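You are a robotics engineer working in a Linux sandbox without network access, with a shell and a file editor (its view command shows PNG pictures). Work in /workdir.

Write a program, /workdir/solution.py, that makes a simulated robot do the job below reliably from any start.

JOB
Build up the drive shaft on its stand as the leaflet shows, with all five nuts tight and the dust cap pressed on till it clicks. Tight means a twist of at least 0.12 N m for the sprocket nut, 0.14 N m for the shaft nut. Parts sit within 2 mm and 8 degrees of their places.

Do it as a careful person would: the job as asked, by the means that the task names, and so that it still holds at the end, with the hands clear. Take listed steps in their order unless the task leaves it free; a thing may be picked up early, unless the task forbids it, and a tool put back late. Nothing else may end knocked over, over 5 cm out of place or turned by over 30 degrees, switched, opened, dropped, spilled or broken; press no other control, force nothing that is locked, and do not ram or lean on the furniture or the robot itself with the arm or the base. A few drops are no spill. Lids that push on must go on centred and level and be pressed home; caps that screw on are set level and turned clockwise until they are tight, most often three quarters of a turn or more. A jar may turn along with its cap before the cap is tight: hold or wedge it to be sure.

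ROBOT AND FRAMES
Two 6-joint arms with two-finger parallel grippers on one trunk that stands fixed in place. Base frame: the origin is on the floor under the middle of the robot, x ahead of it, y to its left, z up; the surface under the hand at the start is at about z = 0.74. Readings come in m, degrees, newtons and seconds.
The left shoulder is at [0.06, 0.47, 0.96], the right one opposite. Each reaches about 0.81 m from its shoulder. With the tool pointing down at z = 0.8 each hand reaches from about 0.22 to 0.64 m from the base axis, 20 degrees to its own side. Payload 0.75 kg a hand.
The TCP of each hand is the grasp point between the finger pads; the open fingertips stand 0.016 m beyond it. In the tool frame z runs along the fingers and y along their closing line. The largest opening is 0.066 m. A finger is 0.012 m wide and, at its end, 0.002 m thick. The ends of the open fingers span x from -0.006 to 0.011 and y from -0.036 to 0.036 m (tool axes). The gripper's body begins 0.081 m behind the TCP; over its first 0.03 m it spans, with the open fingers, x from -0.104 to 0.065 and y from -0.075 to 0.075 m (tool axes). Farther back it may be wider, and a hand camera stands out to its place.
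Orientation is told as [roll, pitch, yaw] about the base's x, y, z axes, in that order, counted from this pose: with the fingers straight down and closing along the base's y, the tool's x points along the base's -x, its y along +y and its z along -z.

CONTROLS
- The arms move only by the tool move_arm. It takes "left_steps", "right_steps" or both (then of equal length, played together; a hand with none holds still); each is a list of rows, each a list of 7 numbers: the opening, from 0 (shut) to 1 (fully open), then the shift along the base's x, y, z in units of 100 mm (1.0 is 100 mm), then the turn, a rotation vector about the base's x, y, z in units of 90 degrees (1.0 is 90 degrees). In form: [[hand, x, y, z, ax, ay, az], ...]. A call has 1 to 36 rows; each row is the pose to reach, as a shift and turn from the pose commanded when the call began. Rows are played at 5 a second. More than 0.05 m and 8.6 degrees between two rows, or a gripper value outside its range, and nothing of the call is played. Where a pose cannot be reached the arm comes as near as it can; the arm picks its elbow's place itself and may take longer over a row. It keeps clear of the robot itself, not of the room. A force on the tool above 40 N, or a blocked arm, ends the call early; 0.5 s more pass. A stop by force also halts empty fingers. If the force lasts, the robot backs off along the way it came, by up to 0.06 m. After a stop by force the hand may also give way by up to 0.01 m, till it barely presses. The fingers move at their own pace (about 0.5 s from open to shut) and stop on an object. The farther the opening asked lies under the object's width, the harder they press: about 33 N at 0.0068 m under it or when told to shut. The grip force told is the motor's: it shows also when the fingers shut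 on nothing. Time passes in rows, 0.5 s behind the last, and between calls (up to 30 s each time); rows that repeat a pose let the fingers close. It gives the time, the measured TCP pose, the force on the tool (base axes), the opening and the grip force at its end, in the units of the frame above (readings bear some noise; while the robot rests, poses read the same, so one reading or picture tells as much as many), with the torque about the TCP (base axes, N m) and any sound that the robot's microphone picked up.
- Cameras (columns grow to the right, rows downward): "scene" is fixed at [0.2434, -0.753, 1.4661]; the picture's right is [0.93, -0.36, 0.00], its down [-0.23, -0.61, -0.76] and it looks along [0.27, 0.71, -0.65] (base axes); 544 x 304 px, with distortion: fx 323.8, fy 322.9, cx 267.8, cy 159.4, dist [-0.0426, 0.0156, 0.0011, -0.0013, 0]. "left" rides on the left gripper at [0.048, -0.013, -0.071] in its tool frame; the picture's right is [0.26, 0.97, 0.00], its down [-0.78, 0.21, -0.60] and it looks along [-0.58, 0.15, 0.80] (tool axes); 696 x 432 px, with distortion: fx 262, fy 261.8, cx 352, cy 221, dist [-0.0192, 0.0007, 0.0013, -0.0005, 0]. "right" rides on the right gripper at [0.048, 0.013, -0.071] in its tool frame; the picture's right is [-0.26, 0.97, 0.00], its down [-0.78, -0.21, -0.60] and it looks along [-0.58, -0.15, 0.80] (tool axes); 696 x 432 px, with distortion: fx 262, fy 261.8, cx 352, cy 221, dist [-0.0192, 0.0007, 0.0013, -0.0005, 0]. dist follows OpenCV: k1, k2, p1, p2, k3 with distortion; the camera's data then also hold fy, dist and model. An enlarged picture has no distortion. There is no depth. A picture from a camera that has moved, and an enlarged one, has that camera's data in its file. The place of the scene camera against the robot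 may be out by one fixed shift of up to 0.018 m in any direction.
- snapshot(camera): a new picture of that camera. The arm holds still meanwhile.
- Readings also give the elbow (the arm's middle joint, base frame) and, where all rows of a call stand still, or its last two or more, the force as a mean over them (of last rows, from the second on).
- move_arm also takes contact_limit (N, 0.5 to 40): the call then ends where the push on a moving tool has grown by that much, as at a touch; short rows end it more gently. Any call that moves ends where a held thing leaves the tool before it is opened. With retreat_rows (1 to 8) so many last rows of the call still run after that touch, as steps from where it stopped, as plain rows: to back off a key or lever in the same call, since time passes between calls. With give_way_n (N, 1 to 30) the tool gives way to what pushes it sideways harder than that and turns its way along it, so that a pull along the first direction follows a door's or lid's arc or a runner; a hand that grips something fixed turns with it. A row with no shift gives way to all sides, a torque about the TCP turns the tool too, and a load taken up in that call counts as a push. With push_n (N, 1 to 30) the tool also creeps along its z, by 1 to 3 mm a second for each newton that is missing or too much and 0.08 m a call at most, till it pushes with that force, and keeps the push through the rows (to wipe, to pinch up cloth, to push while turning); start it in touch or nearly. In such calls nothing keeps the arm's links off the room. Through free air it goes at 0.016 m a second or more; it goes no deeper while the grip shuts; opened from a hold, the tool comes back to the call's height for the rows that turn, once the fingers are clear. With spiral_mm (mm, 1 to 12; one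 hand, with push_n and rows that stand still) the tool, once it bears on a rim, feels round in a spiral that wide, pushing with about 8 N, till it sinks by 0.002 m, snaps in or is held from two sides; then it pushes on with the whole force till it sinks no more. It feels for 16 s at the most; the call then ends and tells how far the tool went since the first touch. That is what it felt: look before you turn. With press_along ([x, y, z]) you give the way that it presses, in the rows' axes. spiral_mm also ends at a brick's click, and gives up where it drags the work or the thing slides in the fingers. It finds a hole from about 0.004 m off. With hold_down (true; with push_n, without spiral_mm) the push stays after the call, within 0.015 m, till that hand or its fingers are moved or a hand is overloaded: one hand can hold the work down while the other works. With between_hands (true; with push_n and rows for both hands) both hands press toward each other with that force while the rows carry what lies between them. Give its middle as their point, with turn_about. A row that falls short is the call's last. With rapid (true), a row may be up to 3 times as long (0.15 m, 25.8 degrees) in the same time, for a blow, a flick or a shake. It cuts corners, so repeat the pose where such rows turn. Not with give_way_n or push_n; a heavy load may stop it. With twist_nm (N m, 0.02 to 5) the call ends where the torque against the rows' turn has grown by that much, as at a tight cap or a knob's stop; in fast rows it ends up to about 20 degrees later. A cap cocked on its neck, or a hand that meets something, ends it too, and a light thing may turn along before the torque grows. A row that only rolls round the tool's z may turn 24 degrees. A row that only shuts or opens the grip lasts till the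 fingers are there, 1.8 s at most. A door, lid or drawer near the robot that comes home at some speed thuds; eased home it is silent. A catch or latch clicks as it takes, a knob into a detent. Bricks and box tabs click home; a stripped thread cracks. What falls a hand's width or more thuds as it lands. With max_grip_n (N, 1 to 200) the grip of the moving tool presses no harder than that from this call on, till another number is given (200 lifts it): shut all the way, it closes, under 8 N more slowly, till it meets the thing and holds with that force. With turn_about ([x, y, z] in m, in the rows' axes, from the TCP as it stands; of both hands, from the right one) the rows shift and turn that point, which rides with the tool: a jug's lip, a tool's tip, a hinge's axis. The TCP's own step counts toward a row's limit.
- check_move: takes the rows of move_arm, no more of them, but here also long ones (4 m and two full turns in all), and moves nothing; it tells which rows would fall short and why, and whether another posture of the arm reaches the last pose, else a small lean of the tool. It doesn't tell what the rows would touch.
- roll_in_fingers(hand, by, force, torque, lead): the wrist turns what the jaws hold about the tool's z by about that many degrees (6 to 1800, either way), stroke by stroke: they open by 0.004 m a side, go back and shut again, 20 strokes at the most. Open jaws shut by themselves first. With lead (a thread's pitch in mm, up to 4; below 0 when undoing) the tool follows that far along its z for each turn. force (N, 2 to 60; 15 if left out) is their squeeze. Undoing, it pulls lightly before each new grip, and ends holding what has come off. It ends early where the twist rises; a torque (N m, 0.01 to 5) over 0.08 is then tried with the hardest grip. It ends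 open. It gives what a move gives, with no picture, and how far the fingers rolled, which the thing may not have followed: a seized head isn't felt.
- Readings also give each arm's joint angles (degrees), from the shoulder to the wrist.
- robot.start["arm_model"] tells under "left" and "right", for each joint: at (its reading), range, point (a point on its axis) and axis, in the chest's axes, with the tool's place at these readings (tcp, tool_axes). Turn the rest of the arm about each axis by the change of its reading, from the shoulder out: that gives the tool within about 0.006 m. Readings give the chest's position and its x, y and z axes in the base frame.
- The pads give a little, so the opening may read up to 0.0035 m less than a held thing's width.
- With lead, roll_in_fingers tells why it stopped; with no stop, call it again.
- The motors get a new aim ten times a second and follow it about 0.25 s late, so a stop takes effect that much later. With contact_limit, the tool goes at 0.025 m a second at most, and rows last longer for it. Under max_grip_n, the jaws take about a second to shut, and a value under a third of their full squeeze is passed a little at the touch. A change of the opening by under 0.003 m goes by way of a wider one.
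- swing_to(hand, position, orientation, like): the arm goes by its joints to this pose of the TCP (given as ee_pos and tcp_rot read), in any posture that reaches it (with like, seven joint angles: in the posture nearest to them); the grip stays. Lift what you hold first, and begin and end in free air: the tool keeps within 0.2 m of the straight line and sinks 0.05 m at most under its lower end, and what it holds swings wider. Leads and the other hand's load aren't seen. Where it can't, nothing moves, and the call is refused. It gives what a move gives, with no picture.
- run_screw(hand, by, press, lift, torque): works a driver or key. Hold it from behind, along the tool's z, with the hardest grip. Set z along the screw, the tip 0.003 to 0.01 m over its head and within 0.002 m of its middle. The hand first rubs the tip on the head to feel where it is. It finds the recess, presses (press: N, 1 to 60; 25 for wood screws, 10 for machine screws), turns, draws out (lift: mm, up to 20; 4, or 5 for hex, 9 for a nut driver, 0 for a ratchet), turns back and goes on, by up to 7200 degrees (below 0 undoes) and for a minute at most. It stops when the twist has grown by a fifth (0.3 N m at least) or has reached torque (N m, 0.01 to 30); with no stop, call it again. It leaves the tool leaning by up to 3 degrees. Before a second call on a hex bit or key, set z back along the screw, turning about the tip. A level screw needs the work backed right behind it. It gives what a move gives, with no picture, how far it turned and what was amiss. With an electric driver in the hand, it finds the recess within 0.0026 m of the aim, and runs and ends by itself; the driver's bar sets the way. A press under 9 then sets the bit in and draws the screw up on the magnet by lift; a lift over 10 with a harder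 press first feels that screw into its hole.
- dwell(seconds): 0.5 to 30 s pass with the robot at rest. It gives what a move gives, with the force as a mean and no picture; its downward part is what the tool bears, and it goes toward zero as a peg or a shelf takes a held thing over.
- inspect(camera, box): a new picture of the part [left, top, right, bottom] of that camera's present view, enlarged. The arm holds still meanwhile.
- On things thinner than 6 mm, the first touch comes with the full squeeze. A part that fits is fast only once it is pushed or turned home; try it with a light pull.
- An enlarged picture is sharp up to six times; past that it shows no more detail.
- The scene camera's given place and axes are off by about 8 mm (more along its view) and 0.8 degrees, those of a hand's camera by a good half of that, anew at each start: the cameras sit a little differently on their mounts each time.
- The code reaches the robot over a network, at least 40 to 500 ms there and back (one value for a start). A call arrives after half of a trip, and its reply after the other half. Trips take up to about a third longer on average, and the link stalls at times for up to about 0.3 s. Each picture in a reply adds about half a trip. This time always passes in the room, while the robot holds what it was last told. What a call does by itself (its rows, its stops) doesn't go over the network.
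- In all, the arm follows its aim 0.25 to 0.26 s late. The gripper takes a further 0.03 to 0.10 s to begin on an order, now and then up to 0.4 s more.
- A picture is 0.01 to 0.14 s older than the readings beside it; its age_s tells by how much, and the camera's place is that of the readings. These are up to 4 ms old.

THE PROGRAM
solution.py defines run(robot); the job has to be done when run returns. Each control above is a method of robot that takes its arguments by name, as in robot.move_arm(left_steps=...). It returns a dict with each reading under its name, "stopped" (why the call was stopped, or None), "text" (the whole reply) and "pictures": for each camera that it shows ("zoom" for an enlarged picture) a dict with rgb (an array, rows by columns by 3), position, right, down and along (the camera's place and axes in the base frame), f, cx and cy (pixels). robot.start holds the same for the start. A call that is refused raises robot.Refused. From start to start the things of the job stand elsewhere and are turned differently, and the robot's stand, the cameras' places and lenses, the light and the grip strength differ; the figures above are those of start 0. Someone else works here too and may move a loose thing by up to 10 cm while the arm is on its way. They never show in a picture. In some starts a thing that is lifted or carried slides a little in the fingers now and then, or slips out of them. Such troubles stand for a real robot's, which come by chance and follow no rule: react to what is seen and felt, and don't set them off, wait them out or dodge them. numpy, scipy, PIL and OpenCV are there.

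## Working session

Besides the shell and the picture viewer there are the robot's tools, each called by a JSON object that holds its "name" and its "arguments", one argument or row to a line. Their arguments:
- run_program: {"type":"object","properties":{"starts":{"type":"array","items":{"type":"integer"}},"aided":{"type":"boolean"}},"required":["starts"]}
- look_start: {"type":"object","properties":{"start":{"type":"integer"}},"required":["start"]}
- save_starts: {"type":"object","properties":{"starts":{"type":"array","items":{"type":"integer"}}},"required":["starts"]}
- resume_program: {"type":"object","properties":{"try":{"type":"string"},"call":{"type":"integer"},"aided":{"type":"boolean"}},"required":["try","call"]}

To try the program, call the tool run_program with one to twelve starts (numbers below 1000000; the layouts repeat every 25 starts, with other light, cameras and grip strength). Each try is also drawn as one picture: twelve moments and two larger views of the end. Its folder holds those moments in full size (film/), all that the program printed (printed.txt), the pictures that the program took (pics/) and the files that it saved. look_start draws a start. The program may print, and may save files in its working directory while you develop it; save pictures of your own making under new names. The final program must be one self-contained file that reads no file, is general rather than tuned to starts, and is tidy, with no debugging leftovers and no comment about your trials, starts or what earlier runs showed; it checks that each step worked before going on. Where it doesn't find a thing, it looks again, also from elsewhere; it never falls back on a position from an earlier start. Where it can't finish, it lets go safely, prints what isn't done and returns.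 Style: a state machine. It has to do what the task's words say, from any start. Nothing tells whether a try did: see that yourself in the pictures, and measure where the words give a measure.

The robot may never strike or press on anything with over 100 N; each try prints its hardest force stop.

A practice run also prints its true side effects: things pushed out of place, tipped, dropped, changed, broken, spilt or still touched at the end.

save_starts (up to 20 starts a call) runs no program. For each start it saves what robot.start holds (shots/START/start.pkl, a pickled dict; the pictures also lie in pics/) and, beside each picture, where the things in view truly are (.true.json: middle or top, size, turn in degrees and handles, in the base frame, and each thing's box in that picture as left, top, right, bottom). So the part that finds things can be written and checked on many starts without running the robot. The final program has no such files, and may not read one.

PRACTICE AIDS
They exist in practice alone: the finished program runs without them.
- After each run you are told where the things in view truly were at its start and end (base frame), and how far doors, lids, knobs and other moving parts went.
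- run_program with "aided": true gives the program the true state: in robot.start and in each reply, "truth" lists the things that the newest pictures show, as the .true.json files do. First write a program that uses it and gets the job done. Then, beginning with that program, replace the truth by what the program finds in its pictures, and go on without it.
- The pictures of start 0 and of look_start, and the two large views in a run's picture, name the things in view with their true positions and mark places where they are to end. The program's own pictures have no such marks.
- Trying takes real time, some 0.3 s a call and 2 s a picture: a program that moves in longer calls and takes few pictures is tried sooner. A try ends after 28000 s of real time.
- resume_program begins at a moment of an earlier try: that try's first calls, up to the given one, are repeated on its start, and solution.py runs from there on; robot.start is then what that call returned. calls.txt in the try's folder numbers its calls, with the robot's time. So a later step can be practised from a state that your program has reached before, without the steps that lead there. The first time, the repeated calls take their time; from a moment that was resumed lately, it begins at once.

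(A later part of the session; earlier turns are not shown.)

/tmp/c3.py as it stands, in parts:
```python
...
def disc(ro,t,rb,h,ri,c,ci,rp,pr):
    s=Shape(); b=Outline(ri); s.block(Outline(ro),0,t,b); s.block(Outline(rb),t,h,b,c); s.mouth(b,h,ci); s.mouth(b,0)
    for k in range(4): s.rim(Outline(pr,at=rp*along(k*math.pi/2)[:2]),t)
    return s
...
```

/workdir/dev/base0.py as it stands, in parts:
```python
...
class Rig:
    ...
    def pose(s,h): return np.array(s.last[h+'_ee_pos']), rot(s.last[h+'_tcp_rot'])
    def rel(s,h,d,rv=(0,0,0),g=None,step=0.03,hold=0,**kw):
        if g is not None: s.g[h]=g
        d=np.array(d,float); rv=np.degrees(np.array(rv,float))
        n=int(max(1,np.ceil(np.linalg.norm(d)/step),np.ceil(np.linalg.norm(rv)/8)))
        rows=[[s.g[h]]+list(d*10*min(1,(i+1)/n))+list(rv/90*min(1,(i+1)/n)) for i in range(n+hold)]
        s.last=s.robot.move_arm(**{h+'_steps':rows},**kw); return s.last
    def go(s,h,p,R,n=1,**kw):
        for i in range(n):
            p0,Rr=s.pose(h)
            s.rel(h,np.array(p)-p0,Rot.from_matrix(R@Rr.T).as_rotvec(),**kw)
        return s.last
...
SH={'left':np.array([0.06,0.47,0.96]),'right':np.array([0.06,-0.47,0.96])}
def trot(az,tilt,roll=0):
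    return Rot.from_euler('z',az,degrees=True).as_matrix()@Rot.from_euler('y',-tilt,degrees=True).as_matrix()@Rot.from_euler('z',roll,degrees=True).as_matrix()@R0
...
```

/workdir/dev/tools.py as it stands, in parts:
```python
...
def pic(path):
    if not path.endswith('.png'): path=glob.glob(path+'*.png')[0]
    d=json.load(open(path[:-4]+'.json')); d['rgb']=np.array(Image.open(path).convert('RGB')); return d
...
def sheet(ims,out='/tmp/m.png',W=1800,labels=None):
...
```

View /tmp/m.png

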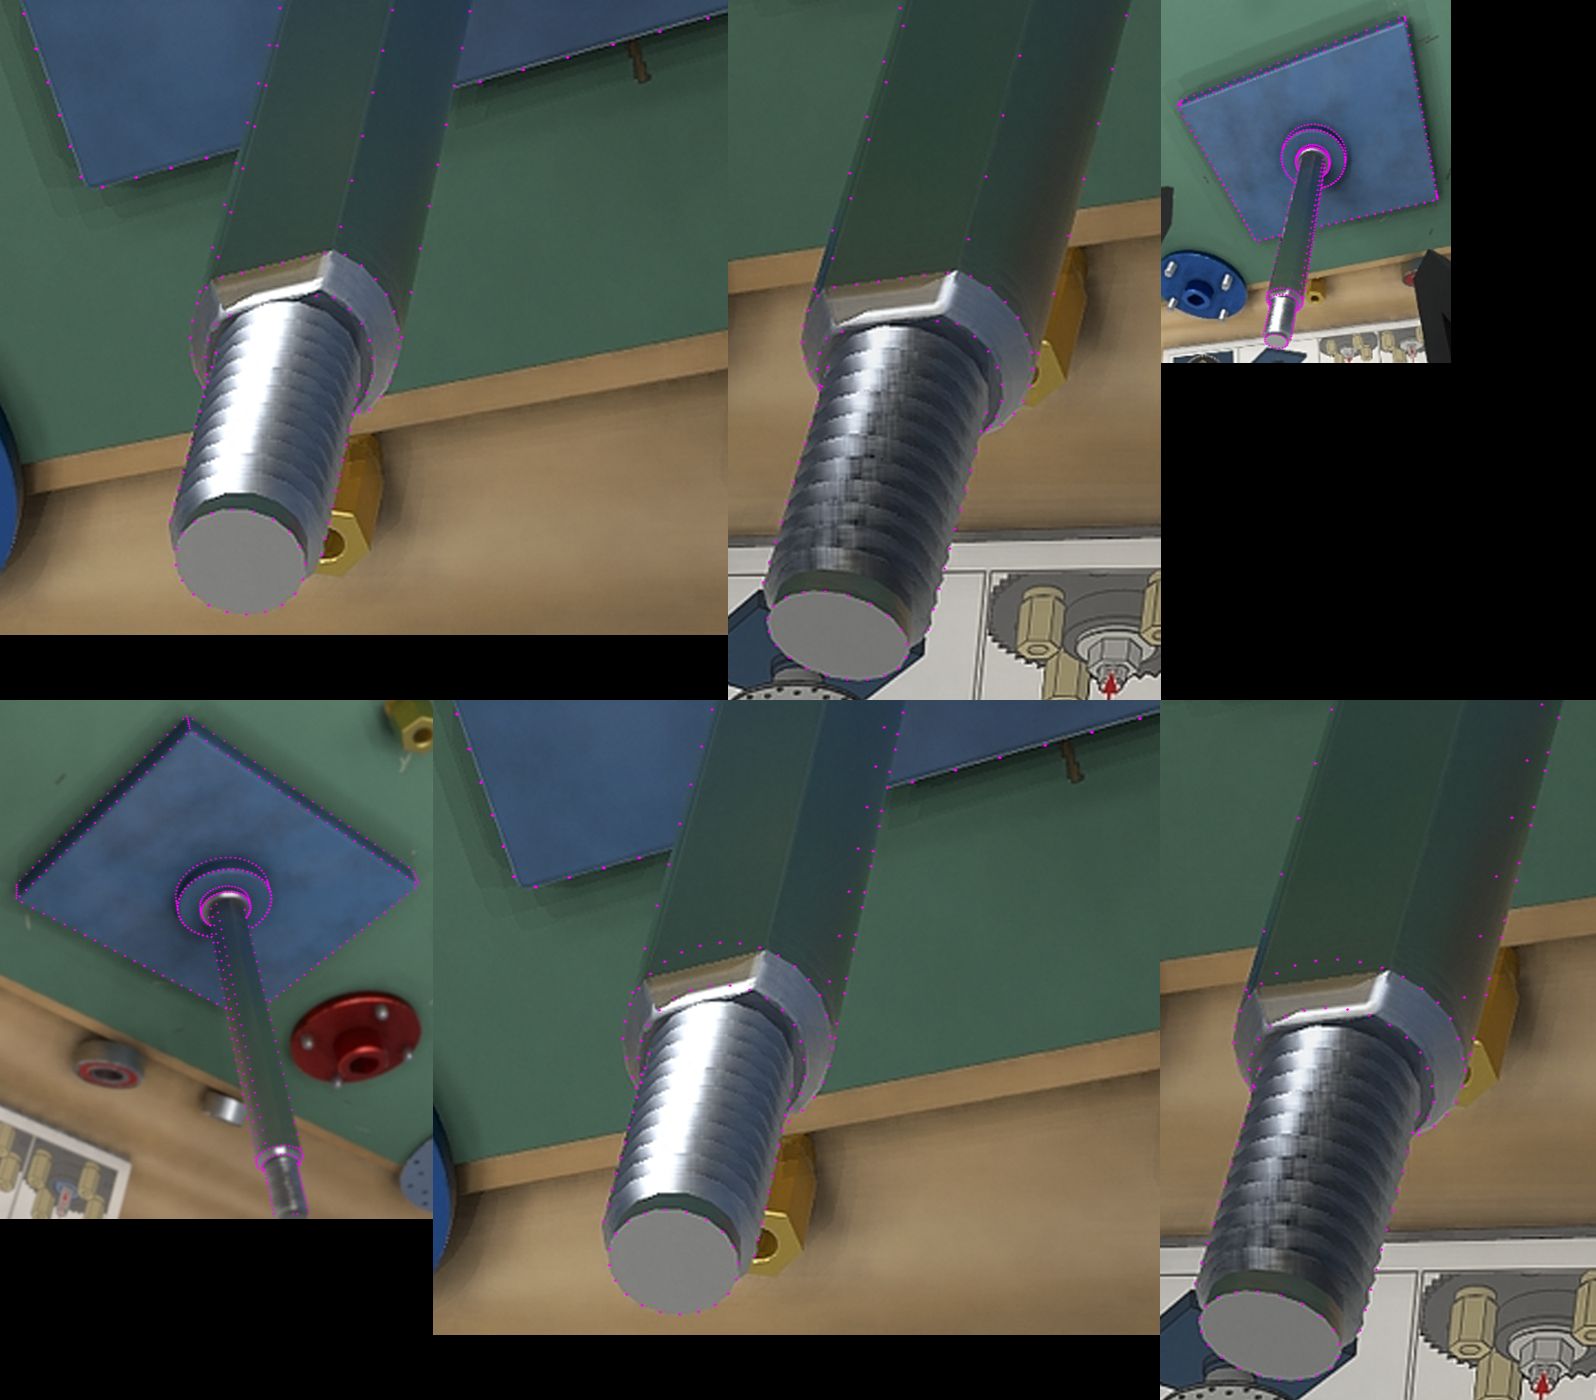

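```bash
cd /workdir
cat dev/base0.py > solution.py; cat >> solution.py <<'E'
def run(robot):
    g=Rig(robot); rng=np.random.default_rng(1); log=[]
    def shot(h,tag):
        r=robot.snapshot(camera=h); log.append((tag,h,{k:v for k,v in g.last.items() if k not in('pictures','text')},r['pictures'][h])); return r['pictures'][h]
    for h,o,sg in (('left','right',1),('right','left',-1)):
        g.go(o,[0.3,-0.42*sg,1.05],trot(0,0))
        for i in range(22):
            a=-sg*rng.uniform(5,55); r=rng.uniform(0.3,0.52); t=rng.uniform(-5,25); z=rng.uniform(0.97,1.06) if i<14 else rng.uniform(0.86,0.92)
            if i>=14: r=rng.uniform(0.28,0.42)
            p=SH[h]+r*np.array([np.cos(np.radians(a)),np.sin(np.radians(a)),0]); p[2]=z
            if i==14: q,R=g.pose(h); g.go(h,[p[0],p[1],q[2]],R)
            R=trot(a+rng.uniform(-25,25)-sg*10,t,rng.uniform(-25,25) if i%4 else -sg*70)
            if i==0: p=np.array([.36,.2*sg,1.03]); R=trot(-40*sg,0)
            g.go(h,p,R); shot(h,'pose')
        q,R=g.pose(h); g.go(h,[q[0],q[1],1.03],R)
        g.go(h,[.42,.15*sg,0.99],trot(-42*sg,14),n=2); shot(h,'step0')
        if h=='left':
          for d in ([1,0,0],[1,0,0],[1,0,0],[1,0,0],[-1,0,0],[-1,0,0],[-2,0,0],[-2,0,0],[0,0,1],[0,0,1],[0,0,2],[0,0,2],[0,0,-2],[0,0,-2],[0,0,-2],[0,2,0],[0,2,0],[0,-2,0],[0,-2,0]):
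            q,_=g.pose(h); g.rel(h,np.array(d)*.001); print(d,np.round((g.pose(h)[0]-q)*1000,1),g.last[h+'_tcp_rot'],g.last[h+'_ft_force']); shot(h,'step')
        g.go(h,[.36,.25*sg,0.9],trot(-40*sg,0))
        for op in (1,.6,.3,.1):
            g.rel(h,[0,0,0],g=op,hold=3); r=robot.inspect(camera=h,box=[232,100,472,250]); log.append(('fingers',h,{k:v for k,v in g.last.items() if k not in('pictures','text')},r['pictures']['zoom']))
        g.rel(h,[0,0,0.12],g=1)
    pickle.dump(log,open('log.pkl','wb'))
E
```

```text
(no output)
```

{"name": "run_program", "arguments": {
  "starts": [1,3,6]
}}

```text
start 1: the program ran to its end; ended at 181 s after 158 calls; force stops 0; side effects: none; picture: runs/008_start1/film.png
truly, at the start (base frame, m): ball bearing middle [0.644, 0.163, 0.752], turned 20.0 degrees; short spacer middle [0.638, 0.247, 0.752], turned -53.0 degrees; red disc hub middle [0.545, 0.261, 0.762], turned -66.0 degrees; brake disc middle [0.584, 0.44, 0.758], turned 42.0 degrees; clamp plate middle [0.282, 0.149, 0.754], turned -166.0 degrees; long spacer middle [0.319, 0.237, 0.762], turned 161.0 degrees; ball bearing middle [0.338, 0.345, 0.757], turned -149.0 degrees; short spacer middle [0.446, 0.25, 0.757], turned 123.0 degrees; blue sprocket hub middle [0.607, -0.052, 0.762], turned 102.0 degrees; chain sprocket middle [0.591, -0.239, 0.758], turned 54.0 degrees; shaft washer middle [0.34, -0.059, 0.76], turned -99.0 degrees; sprocket nut middle [0.641, 0.06, 0.752], turned 99.0 degrees; sprocket nut middle [0.379, 0.11, 0.763], turned -96.0 degrees; sprocket nut middle [0.447, -0.129, 0.763], turned -73.0 degrees; sprocket nut middle [0.389, 0.012, 0.763], turned 102.0 degrees; shaft nut middle [0.283, -0.149, 0.751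], turned 35.0 degrees
truly, at the end (base frame, m): ball bearing middle [0.644, 0.163, 0.752], turned 20.0 degrees; short spacer middle [0.638, 0.247, 0.752], turned -53.0 degrees; red disc hub middle [0.545, 0.261, 0.762], turned -66.0 degrees; brake disc middle [0.584, 0.44, 0.758], turned 42.0 degrees; clamp plate middle [0.282, 0.149, 0.754], turned -166.0 degrees; long spacer middle [0.319, 0.237, 0.762], turned 161.0 degrees; ball bearing middle [0.338, 0.345, 0.757], turned -149.0 degrees; short spacer middle [0.446, 0.25, 0.757], turned 123.0 degrees; blue sprocket hub middle [0.607, -0.052, 0.762], turned 102.0 degrees; chain sprocket middle [0.591, -0.239, 0.758], turned 54.0 degrees; shaft washer middle [0.34, -0.059, 0.76], turned -99.0 degrees; sprocket nut middle [0.641, 0.06, 0.752], turned 99.0 degrees; sprocket nut middle [0.379, 0.11, 0.763], turned -96.0 degrees; sprocket nut middle [0.447, -0.129, 0.763], turned -73.0 degrees; sprocket nut middle [0.389, 0.012, 0.763], turned 102.0 degrees; shaft nut middle [0.283, -0.149, 0.751], turned 35.0 degrees
[1, 0, 0] [ 1.  -2.1  0.3] [0.0, -14.2, -42.2] [-4.6, 4.2, -1.7]
[1, 0, 0] [ 0.2 -0.1  0.2] [0.0, -14.2, -42.2] [-4.5, 3.8, -0.7]
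[1, 0, 0] [ 0.7 -0.7  0.4] [0.0, -14.3, -42.2] [-4.6, 5.3, -2.4]
[1, 0, 0] [ 0.9 -0.2  0.3] [0.1, -14.4, -42.3] [-5.7, 4.4, -2.2]
[-1, 0, 0] [ 0.2  0.1 -0.6] [0.1, -14.3, -42.3] [-3.4, 2.5, -1.6]
[-1, 0, 0] [0.1 0.  0. ] [0.1, -14.3, -42.3] [-0.7, 1.1, -0.1]
[-2, 0, 0] [0. 0. 0.] [0.1, -14.3, -42.3] [2.5, -1.2, 2.2]
[-2, 0, 0] [-1.6  0.3 -2.4] [0.0, -14.0, -42.2] [4.7, -3.8, 1.1]
[0, 0, 1] [-0.3  0.  -0.3] [0.0, -13.9, -42.2] [2.7, -1.6, -0.4]
[0, 0, 1] [-0.6 -0.1  0.2] [0.0, -13.9, -42.2] [2.2, -1.6, -0.8]
[0, 0, 2] [-0.7  0.5 -0.2] [0.0, -13.7, -42.2] [-0.9, 1.1, -3.0]
[0, 0, 2] [-0.1  0.   1.1] [0.0, -13.5, -42.2] [-1.6, 1.8, -3.4]
[0, 0, -2] [ 0.1 -0.1  0.5] [0.0, -13.6, -42.2] [0.9, -0.5, 0.1]
[0, 0, -2] [ 0.7 -0.4  0.1] [0.0, -13.9, -42.2] [1.5, -1.5, 1.0]
[0, 0, -2] [ 0.6 -0.7  0.1] [0.0, -14.1, -42.3] [4.0, -3.7, 1.7]
[0, 2, 0] [-1.2  0.9 -2.5] [0.0, -13.8, -42.3] [4.3, -4.0, 0.4]
[0, 2, 0] [-0.5  0.9 -2. ] [0.1, -13.6, -42.3] [5.0, -4.3, 0.9]
[0, -2, 0] [0.2 0.1 0. ] [0.1, -13.7, -42.3] [1.7, -2.3, -0.2]
[0, -2, 0] [-0.3 -0.3  0.2] [0.0, -13.7, -42.2] [-0.5, 0.9, -2.3]

start 3: the program ran to its end; ended at 217 s after 158 calls; force stops 0; side effects: none; picture: runs/008_start3/film.png
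truly, at the start (base frame, m): ball bearing middle [0.34, 0.106, 0.757], turned -123.0 degrees; short spacer middle [0.267, 0.177, 0.746], turned -111.0 degrees; red disc hub middle [0.424, 0.114, 0.762], turned 92.0 degrees; brake disc middle [0.564, 0.19, 0.758], turned -26.0 degrees; clamp plate middle [0.637, 0.013, 0.754], turned 74.0 degrees; long spacer middle [0.276, 0.066, 0.751], turned -83.0 degrees; ball bearing middle [0.391, 0.224, 0.757], turned 86.0 degrees; short spacer middle [0.341, 0.296, 0.757], turned -13.0 degrees; blue sprocket hub middle [0.308, -0.093, 0.762], turned 18.0 degrees; chain sprocket middle [0.571, -0.32, 0.758], turned 165.0 degrees; shaft washer middle [0.34, -0.209, 0.76], turned -99.0 degrees; sprocket nut middle [0.391, -0.421, 0.749], turned 85.0 degrees; sprocket nut middle [0.391, -0.273, 0.763], turned 64.0 degrees; sprocket nut middle [0.45, -0.354, 0.763], turned -30.0 degrees; sprocket nut middle [0.266, -0.369, 0.749], turned -2.0 degrees; shaft nut middle [0.265, -0.283, 0.745], turned 116.0 degrees
truly, at the end (base frame, m): ball bearing middle [0.34, 0.106, 0.757], turned -123.0 degrees; short spacer middle [0.267, 0.177, 0.746], turned -111.0 degrees; red disc hub middle [0.424, 0.114, 0.762], turned 92.0 degrees; brake disc middle [0.564, 0.19, 0.758], turned -26.0 degrees; clamp plate middle [0.637, 0.013, 0.754], turned 74.0 degrees; long spacer middle [0.276, 0.066, 0.751], turned -83.0 degrees; ball bearing middle [0.391, 0.224, 0.757], turned 86.0 degrees; short spacer middle [0.341, 0.296, 0.757], turned -13.0 degrees; blue sprocket hub middle [0.308, -0.093, 0.762], turned 18.0 degrees; chain sprocket middle [0.571, -0.32, 0.758], turned 165.0 degrees; shaft washer middle [0.34, -0.209, 0.76], turned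 -99.0 degrees; sprocket nut middle [0.391, -0.421, 0.749], turned 85.0 degrees; sprocket nut middle [0.391, -0.273, 0.763], turned 64.0 degrees; sprocket nut middle [0.45, -0.354, 0.763], turned -30.0 degrees; sprocket nut middle [0.266, -0.369, 0.749], turned -2.0 degrees; shaft nut middle [0.265, -0.283, 0.745], turned 116.0 degrees
[1, 0, 0] [ 0.4 -0.7 -1.4] [-0.5, -14.3, -42.1] [-4.8, 5.8, -2.1]
[1, 0, 0] [ 1.8 -0.8  1.2] [-0.3, -14.4, -42.1] [-5.4, 5.7, -2.7]
[1, 0, 0] [ 1.9 -0.8  0.5] [-0.2, -14.3, -42.2] [-5.5, 4.9, -2.6]
[1, 0, 0] [ 0.5 -0.5  0.2] [-0.2, -14.3, -42.2] [-4.8, 5.4, -1.5]
[-1, 0, 0] [0.5 0.  0.1] [-0.2, -14.3, -42.2] [-2.7, 1.8, 0.2]
[-1, 0, 0] [ 0.1  0.  -0.1] [-0.2, -14.3, -42.2] [-2.3, 2.6, 0.2]
[-2, 0, 0] [-1.5 -1.1 -0.4] [-0.2, -14.3, -42.1] [2.9, -3.2, 2.0]
[-2, 0, 0] [-1.   0.  -1.9] [-0.2, -14.0, -42.1] [4.0, -3.9, 2.5]
[0, 0, 1] [-0.2  0.1 -0.2] [-0.2, -14.0, -42.1] [3.2, -3.0, 1.3]
[0, 0, 1] [-0.1  0.1  0. ] [-0.2, -14.0, -42.1] [2.9, -1.8, -0.1]
[0, 0, 2] [-1.1  0.8  0. ] [-0.2, -13.7, -42.1] [1.8, -0.1, -1.6]
[0, 0, 2] [-0.6  0.7  0. ] [-0.2, -13.4, -42.1] [1.2, -1.7, -2.4]
[0, 0, -2] [ 0.  -0.1  0.3] [-0.2, -13.5, -42.1] [4.4, -3.7, 1.1]
[0, 0, -2] [ 0.5 -0.4  0.3] [-0.2, -13.7, -42.1] [2.1, -1.3, 0.9]
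[0, 0, -2] [ 0.3 -1.2  0.2] [-0.2, -14.1, -42.1] [2.7, -3.4, 2.6]
[0, 2, 0] [-0.4  0.6 -1.3] [-0.2, -13.9, -42.1] [4.7, -4.1, 1.4]
[0, 2, 0] [-0.2  2.4 -2.4] [-0.1, -13.6, -42.1] [5.1, -5.3, 0.1]
[0, -2, 0] [-0.1  0.1 -0.1] [-0.1, -13.6, -42.1] [3.6, -1.8, 0.1]
[0, -2, 0] [-0.9 -1.1  0.2] [-0.2, -13.6, -42.1] [-1.5, 2.3, -2.1]

start 6: the program ran to its end; ended at 229 s after 158 calls; force stops 0; side effects: none; picture: runs/008_start6/film.png
truly, at the start (base frame, m): ball bearing middle [0.372, 0.174, 0.757], turned -96.0 degrees; short spacer middle [0.31, 0.296, 0.757], turned -169.0 degrees; red disc hub middle [0.645, 0.099, 0.759], turned 119.0 degrees; brake disc middle [0.566, 0.321, 0.758], turned 178.0 degrees; clamp plate middle [0.335, -0.083, 0.757], turned -60.0 degrees; long spacer middle [0.268, 0.133, 0.751], turned 127.0 degrees; ball bearing middle [0.376, 0.349, 0.757], turned -86.0 degrees; short spacer middle [0.281, 0.181, 0.752], turned 96.0 degrees; blue sprocket hub middle [0.557, -0.175, 0.762], turned 119.0 degrees; chain sprocket middle [0.543, -0.345, 0.758], turned 8.0 degrees; shaft washer middle [0.34, -0.159, 0.76], turned -99.0 degrees; sprocket nut middle [0.366, -0.312, 0.763], turned -115.0 degrees; sprocket nut middle [0.464, -0.151, 0.763], turned -172.0 degrees; sprocket nut middle [0.393, -0.389, 0.752], turned -50.0 degrees; sprocket nut middle [0.312, -0.307, 0.763], turned -174.0 degrees; shaft nut middle [0.299, -0.003, 0.756], turned -98.0 degrees
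truly, at the end (base frame, m): short spacer middle [0.31, 0.296, 0.757], turned -169.0 degrees; red disc hub middle [0.645, 0.099, 0.759], turned 119.0 degrees; brake disc middle [0.566, 0.321, 0.758], turned 178.0 degrees; clamp plate middle [0.335, -0.083, 0.757], turned -60.0 degrees; long spacer middle [0.268, 0.133, 0.751], turned 127.0 degrees; ball bearing middle [0.376, 0.349, 0.757], turned -86.0 degrees; blue sprocket hub middle [0.557, -0.175, 0.762], turned 119.0 degrees; chain sprocket middle [0.543, -0.345, 0.758], turned 8.0 degrees; shaft washer middle [0.34, -0.159, 0.76], turned -99.0 degrees; sprocket nut middle [0.366, -0.312, 0.763], turned -115.0 degrees; sprocket nut middle [0.464, -0.151, 0.763], turned -172.0 degrees; sprocket nut middle [0.393, -0.389, 0.752], turned -50.0 degrees; sprocket nut middle [0.312, -0.307, 0.763], turned -174.0 degrees; shaft nut middle [0.299, -0.003, 0.756], turned -98.0 degrees; dust cap middle [0.274, -0.145, 0.751], turned -81.0 degrees; shaft stand middle [0.5, 0.011, 0.839], turned -90.0 degrees
[1, 0, 0] [ 0.  -1.1 -0.3] [-0.3, -14.2, -42.0] [-4.5, 3.2, 0.5]
[1, 0, 0] [ 0.2 -0.2 -0.2] [-0.3, -14.2, -42.0] [-4.4, 3.9, -1.2]
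[1, 0, 0] [ 0.3 -0.4 -1.1] [-0.3, -14.1, -42.0] [-4.7, 3.9, -1.8]
[1, 0, 0] [ 1.2 -1.1  1.3] [-0.3, -14.4, -42.0] [-5.6, 4.8, -1.9]
[-1, 0, 0] [ 0.3 -0.1  0.2] [-0.3, -14.4, -42.0] [-4.8, 4.9, -1.9]
[-1, 0, 0] [ 0.1 -0.1  0.1] [-0.3, -14.4, -42.0] [-0.7, 1.1, 0.6]
[-2, 0, 0] [-0.6  0.5 -1.7] [-0.3, -14.2, -42.0] [4.0, -3.0, 2.8]
[-2, 0, 0] [-1.2  0.8 -2.2] [-0.3, -13.9, -42.0] [4.4, -4.0, 2.2]
[0, 0, 1] [-1.4  0.2 -1.3] [-0.3, -13.7, -42.0] [5.0, -4.7, 1.4]
[0, 0, 1] [-0.3  0.2  0. ] [-0.3, -13.6, -42.0] [-0.5, 0.4, -2.7]
[0, 0, 2] [-0.5  0.5  0.8] [-0.3, -13.4, -42.0] [-1.3, 1.6, -3.1]
[0, 0, 2] [ 0.2 -0.4  2.3] [-0.3, -13.4, -42.0] [-1.5, 1.4, -2.9]
[0, 0, -2] [0.  0.  0.6] [-0.3, -13.5, -42.0] [-0.5, 0.6, -1.1]
[0, 0, -2] [ 0.4 -0.5  0.5] [-0.3, -13.7, -42.0] [0.2, -1.4, 0.3]
[0, 0, -2] [ 0.4 -1.  -0.9] [-0.3, -14.0, -42.0] [4.6, -2.8, 1.2]
[0, 2, 0] [-0.2  0.2 -0.5] [-0.3, -14.0, -42.0] [3.9, -4.0, 2.2]
[0, 2, 0] [-0.5  2.1 -2.6] [-0.3, -13.6, -42.1] [6.1, -4.0, 1.5]
[0, -2, 0] [0.  0.2 0. ] [-0.3, -13.6, -42.1] [3.3, -2.6, 0.1]
[0, -2, 0] [ 0.2 -0.2  0.2] [-0.3, -13.7, -42.1] [2.9, -2.4, 0.4]
```

```bash
cd /workdir; ls runs; cat runs/*start3/printed.txt; ls -la runs/*start3/; df -h /workdir | tail -1
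```

```text
002_start1
003_start1
004_start1
005_start1
006_start1
007_start1
008_start1
008_start3
008_start6
[1, 0, 0] [ 0.4 -0.7 -1.4] [-0.5, -14.3, -42.1] [-4.8, 5.8, -2.1]
[1, 0, 0] [ 1.8 -0.8  1.2] [-0.3, -14.4, -42.1] [-5.4, 5.7, -2.7]
[1, 0, 0] [ 1.9 -0.8  0.5] [-0.2, -14.3, -42.2] [-5.5, 4.9, -2.6]
[1, 0, 0] [ 0.5 -0.5  0.2] [-0.2, -14.3, -42.2] [-4.8, 5.4, -1.5]
[-1, 0, 0] [0.5 0.  0.1] [-0.2, -14.3, -42.2] [-2.7, 1.8, 0.2]
[-1, 0, 0] [ 0.1  0.  -0.1] [-0.2, -14.3, -42.2] [-2.3, 2.6, 0.2]
[-2, 0, 0] [-1.5 -1.1 -0.4] [-0.2, -14.3, -42.1] [2.9, -3.2, 2.0]
[-2, 0, 0] [-1.   0.  -1.9] [-0.2, -14.0, -42.1] [4.0, -3.9, 2.5]
[0, 0, 1] [-0.2  0.1 -0.2] [-0.2, -14.0, -42.1] [3.2, -3.0, 1.3]
[0, 0, 1] [-0.1  0.1  0. ] [-0.2, -14.0, -42.1] [2.9, -1.8, -0.1]
[0, 0, 2] [-1.1  0.8  0. ] [-0.2, -13.7, -42.1] [1.8, -0.1, -1.6]
[0, 0, 2] [-0.6  0.7  0. ] [-0.2, -13.4, -42.1] [1.2, -1.7, -2.4]
[0, 0, -2] [ 0.  -0.1  0.3] [-0.2, -13.5, -42.1] [4.4, -3.7, 1.1]
[0, 0, -2] [ 0.5 -0.4  0.3] [-0.2, -13.7, -42.1] [2.1, -1.3, 0.9]
[0, 0, -2] [ 0.3 -1.2  0.2] [-0.2, -14.1, -42.1] [2.7, -3.4, 2.6]
[0, 2, 0] [-0.4  0.6 -1.3] [-0.2, -13.9, -42.1] [4.7, -4.1, 1.4]
[0, 2, 0] [-0.2  2.4 -2.4] [-0.1, -13.6, -42.1] [5.1, -5.3, 0.1]
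[0, -2, 0] [-0.1  0.1 -0.1] [-0.1, -13.6, -42.1] [3.6, -1.8, 0.1]
[0, -2, 0] [-0.9 -1.1  0.2] [-0.2, -13.6, -42.1] [-1.5, 2.3, -2.1]
total 65848
drwxr-xr-x  4 agent agent     4096 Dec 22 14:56 .
drwxr-xr-x 11 agent agent     4096 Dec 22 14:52 ..
-rw-r--r--  1 agent agent     3125 Jan  1  1970 calls.txt
drwxr-xr-x  2 agent agent     4096 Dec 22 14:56 film
-rw-r--r--  1 agent agent  1405227 Jan  1  1970 film.png
-rw-r--r--  1 agent agent 65990021 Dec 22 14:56 log.pkl
drwxr-xr-x  2 agent agent     4096 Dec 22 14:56 pics
-rw-r--r--  1 agent agent     1249 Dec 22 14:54 printed.txt
-rw-r--r--  1 agent agent     3970 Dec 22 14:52 solution.py
/dev/vda        252G  1.8G   80G   3% /
```

```bash
cd /workdir; cat > /tmp/f1.py <<'E'
exec(open('/workdir/dev/tools.py').read())
ims=[];lab=[]
L=pickle.load(open('runs/008_start1/log.pkl','rb'))
for tag,h,r,p in L:
    if tag=='fingers' and h=='left':
        im=(255*(p['rgb']/255.)**0.55).astype(np.uint8); ims.append(im); lab.append((h,r[h+'_finger_gap'],p['f'],p['cx'],p['cy']))
p=pic('runs/006_start1/pics/036'); q=pic('runs/006_start1/pics/041')
g=lambda a:(255*(a/255.)**0.55).astype(np.uint8)
sheet([ims[0],ims[2],cv2.resize(g(p['rgb'])[90:400,250:530],None,fx=2,fy=2),cv2.resize(g(q['rgb'])[70:380,190:560],None,fx=2,fy=2)],W=1400,labels=[lab[0],lab[2],'036 crop 250,90 x2','041 crop 190,70 x2'])
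E
python3 /tmp/f1.py
```

```text
(no output)
```

View /tmp/m.png

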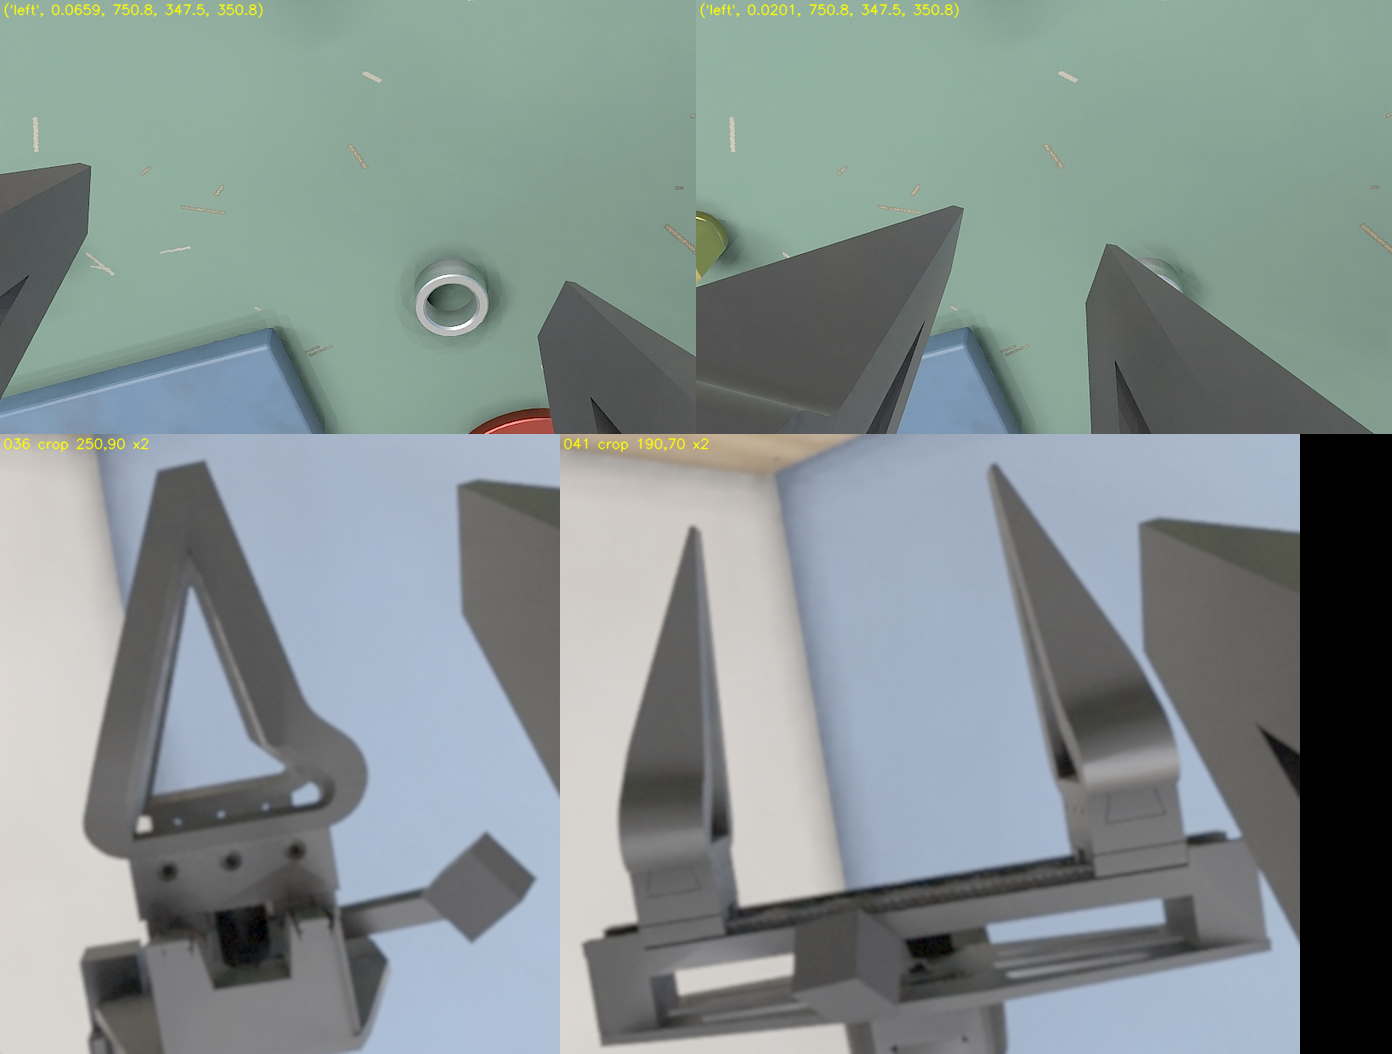

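```bash
cd /workdir; ls; ls dev src runs; wc -l src/*.py dev/*.py
```

```text
dev
mont.py
pics
runs
shots
solution.py
src
start0
dev:
base0.py
calib.py
crop.py
tools.py

runs:
002_start1
003_start1
004_start1
005_start1
006_start1
007_start1
008_start1
008_start3
008_start6

src:
a_geom.py
b_model.py
c_parts.py
d_fit.py
   98 src/a_geom.py
  163 src/b_model.py
   81 src/c_parts.py
  218 src/d_fit.py
   36 dev/base0.py
   45 dev/calib.py
   14 dev/crop.py
   35 dev/tools.py
  690 total
```

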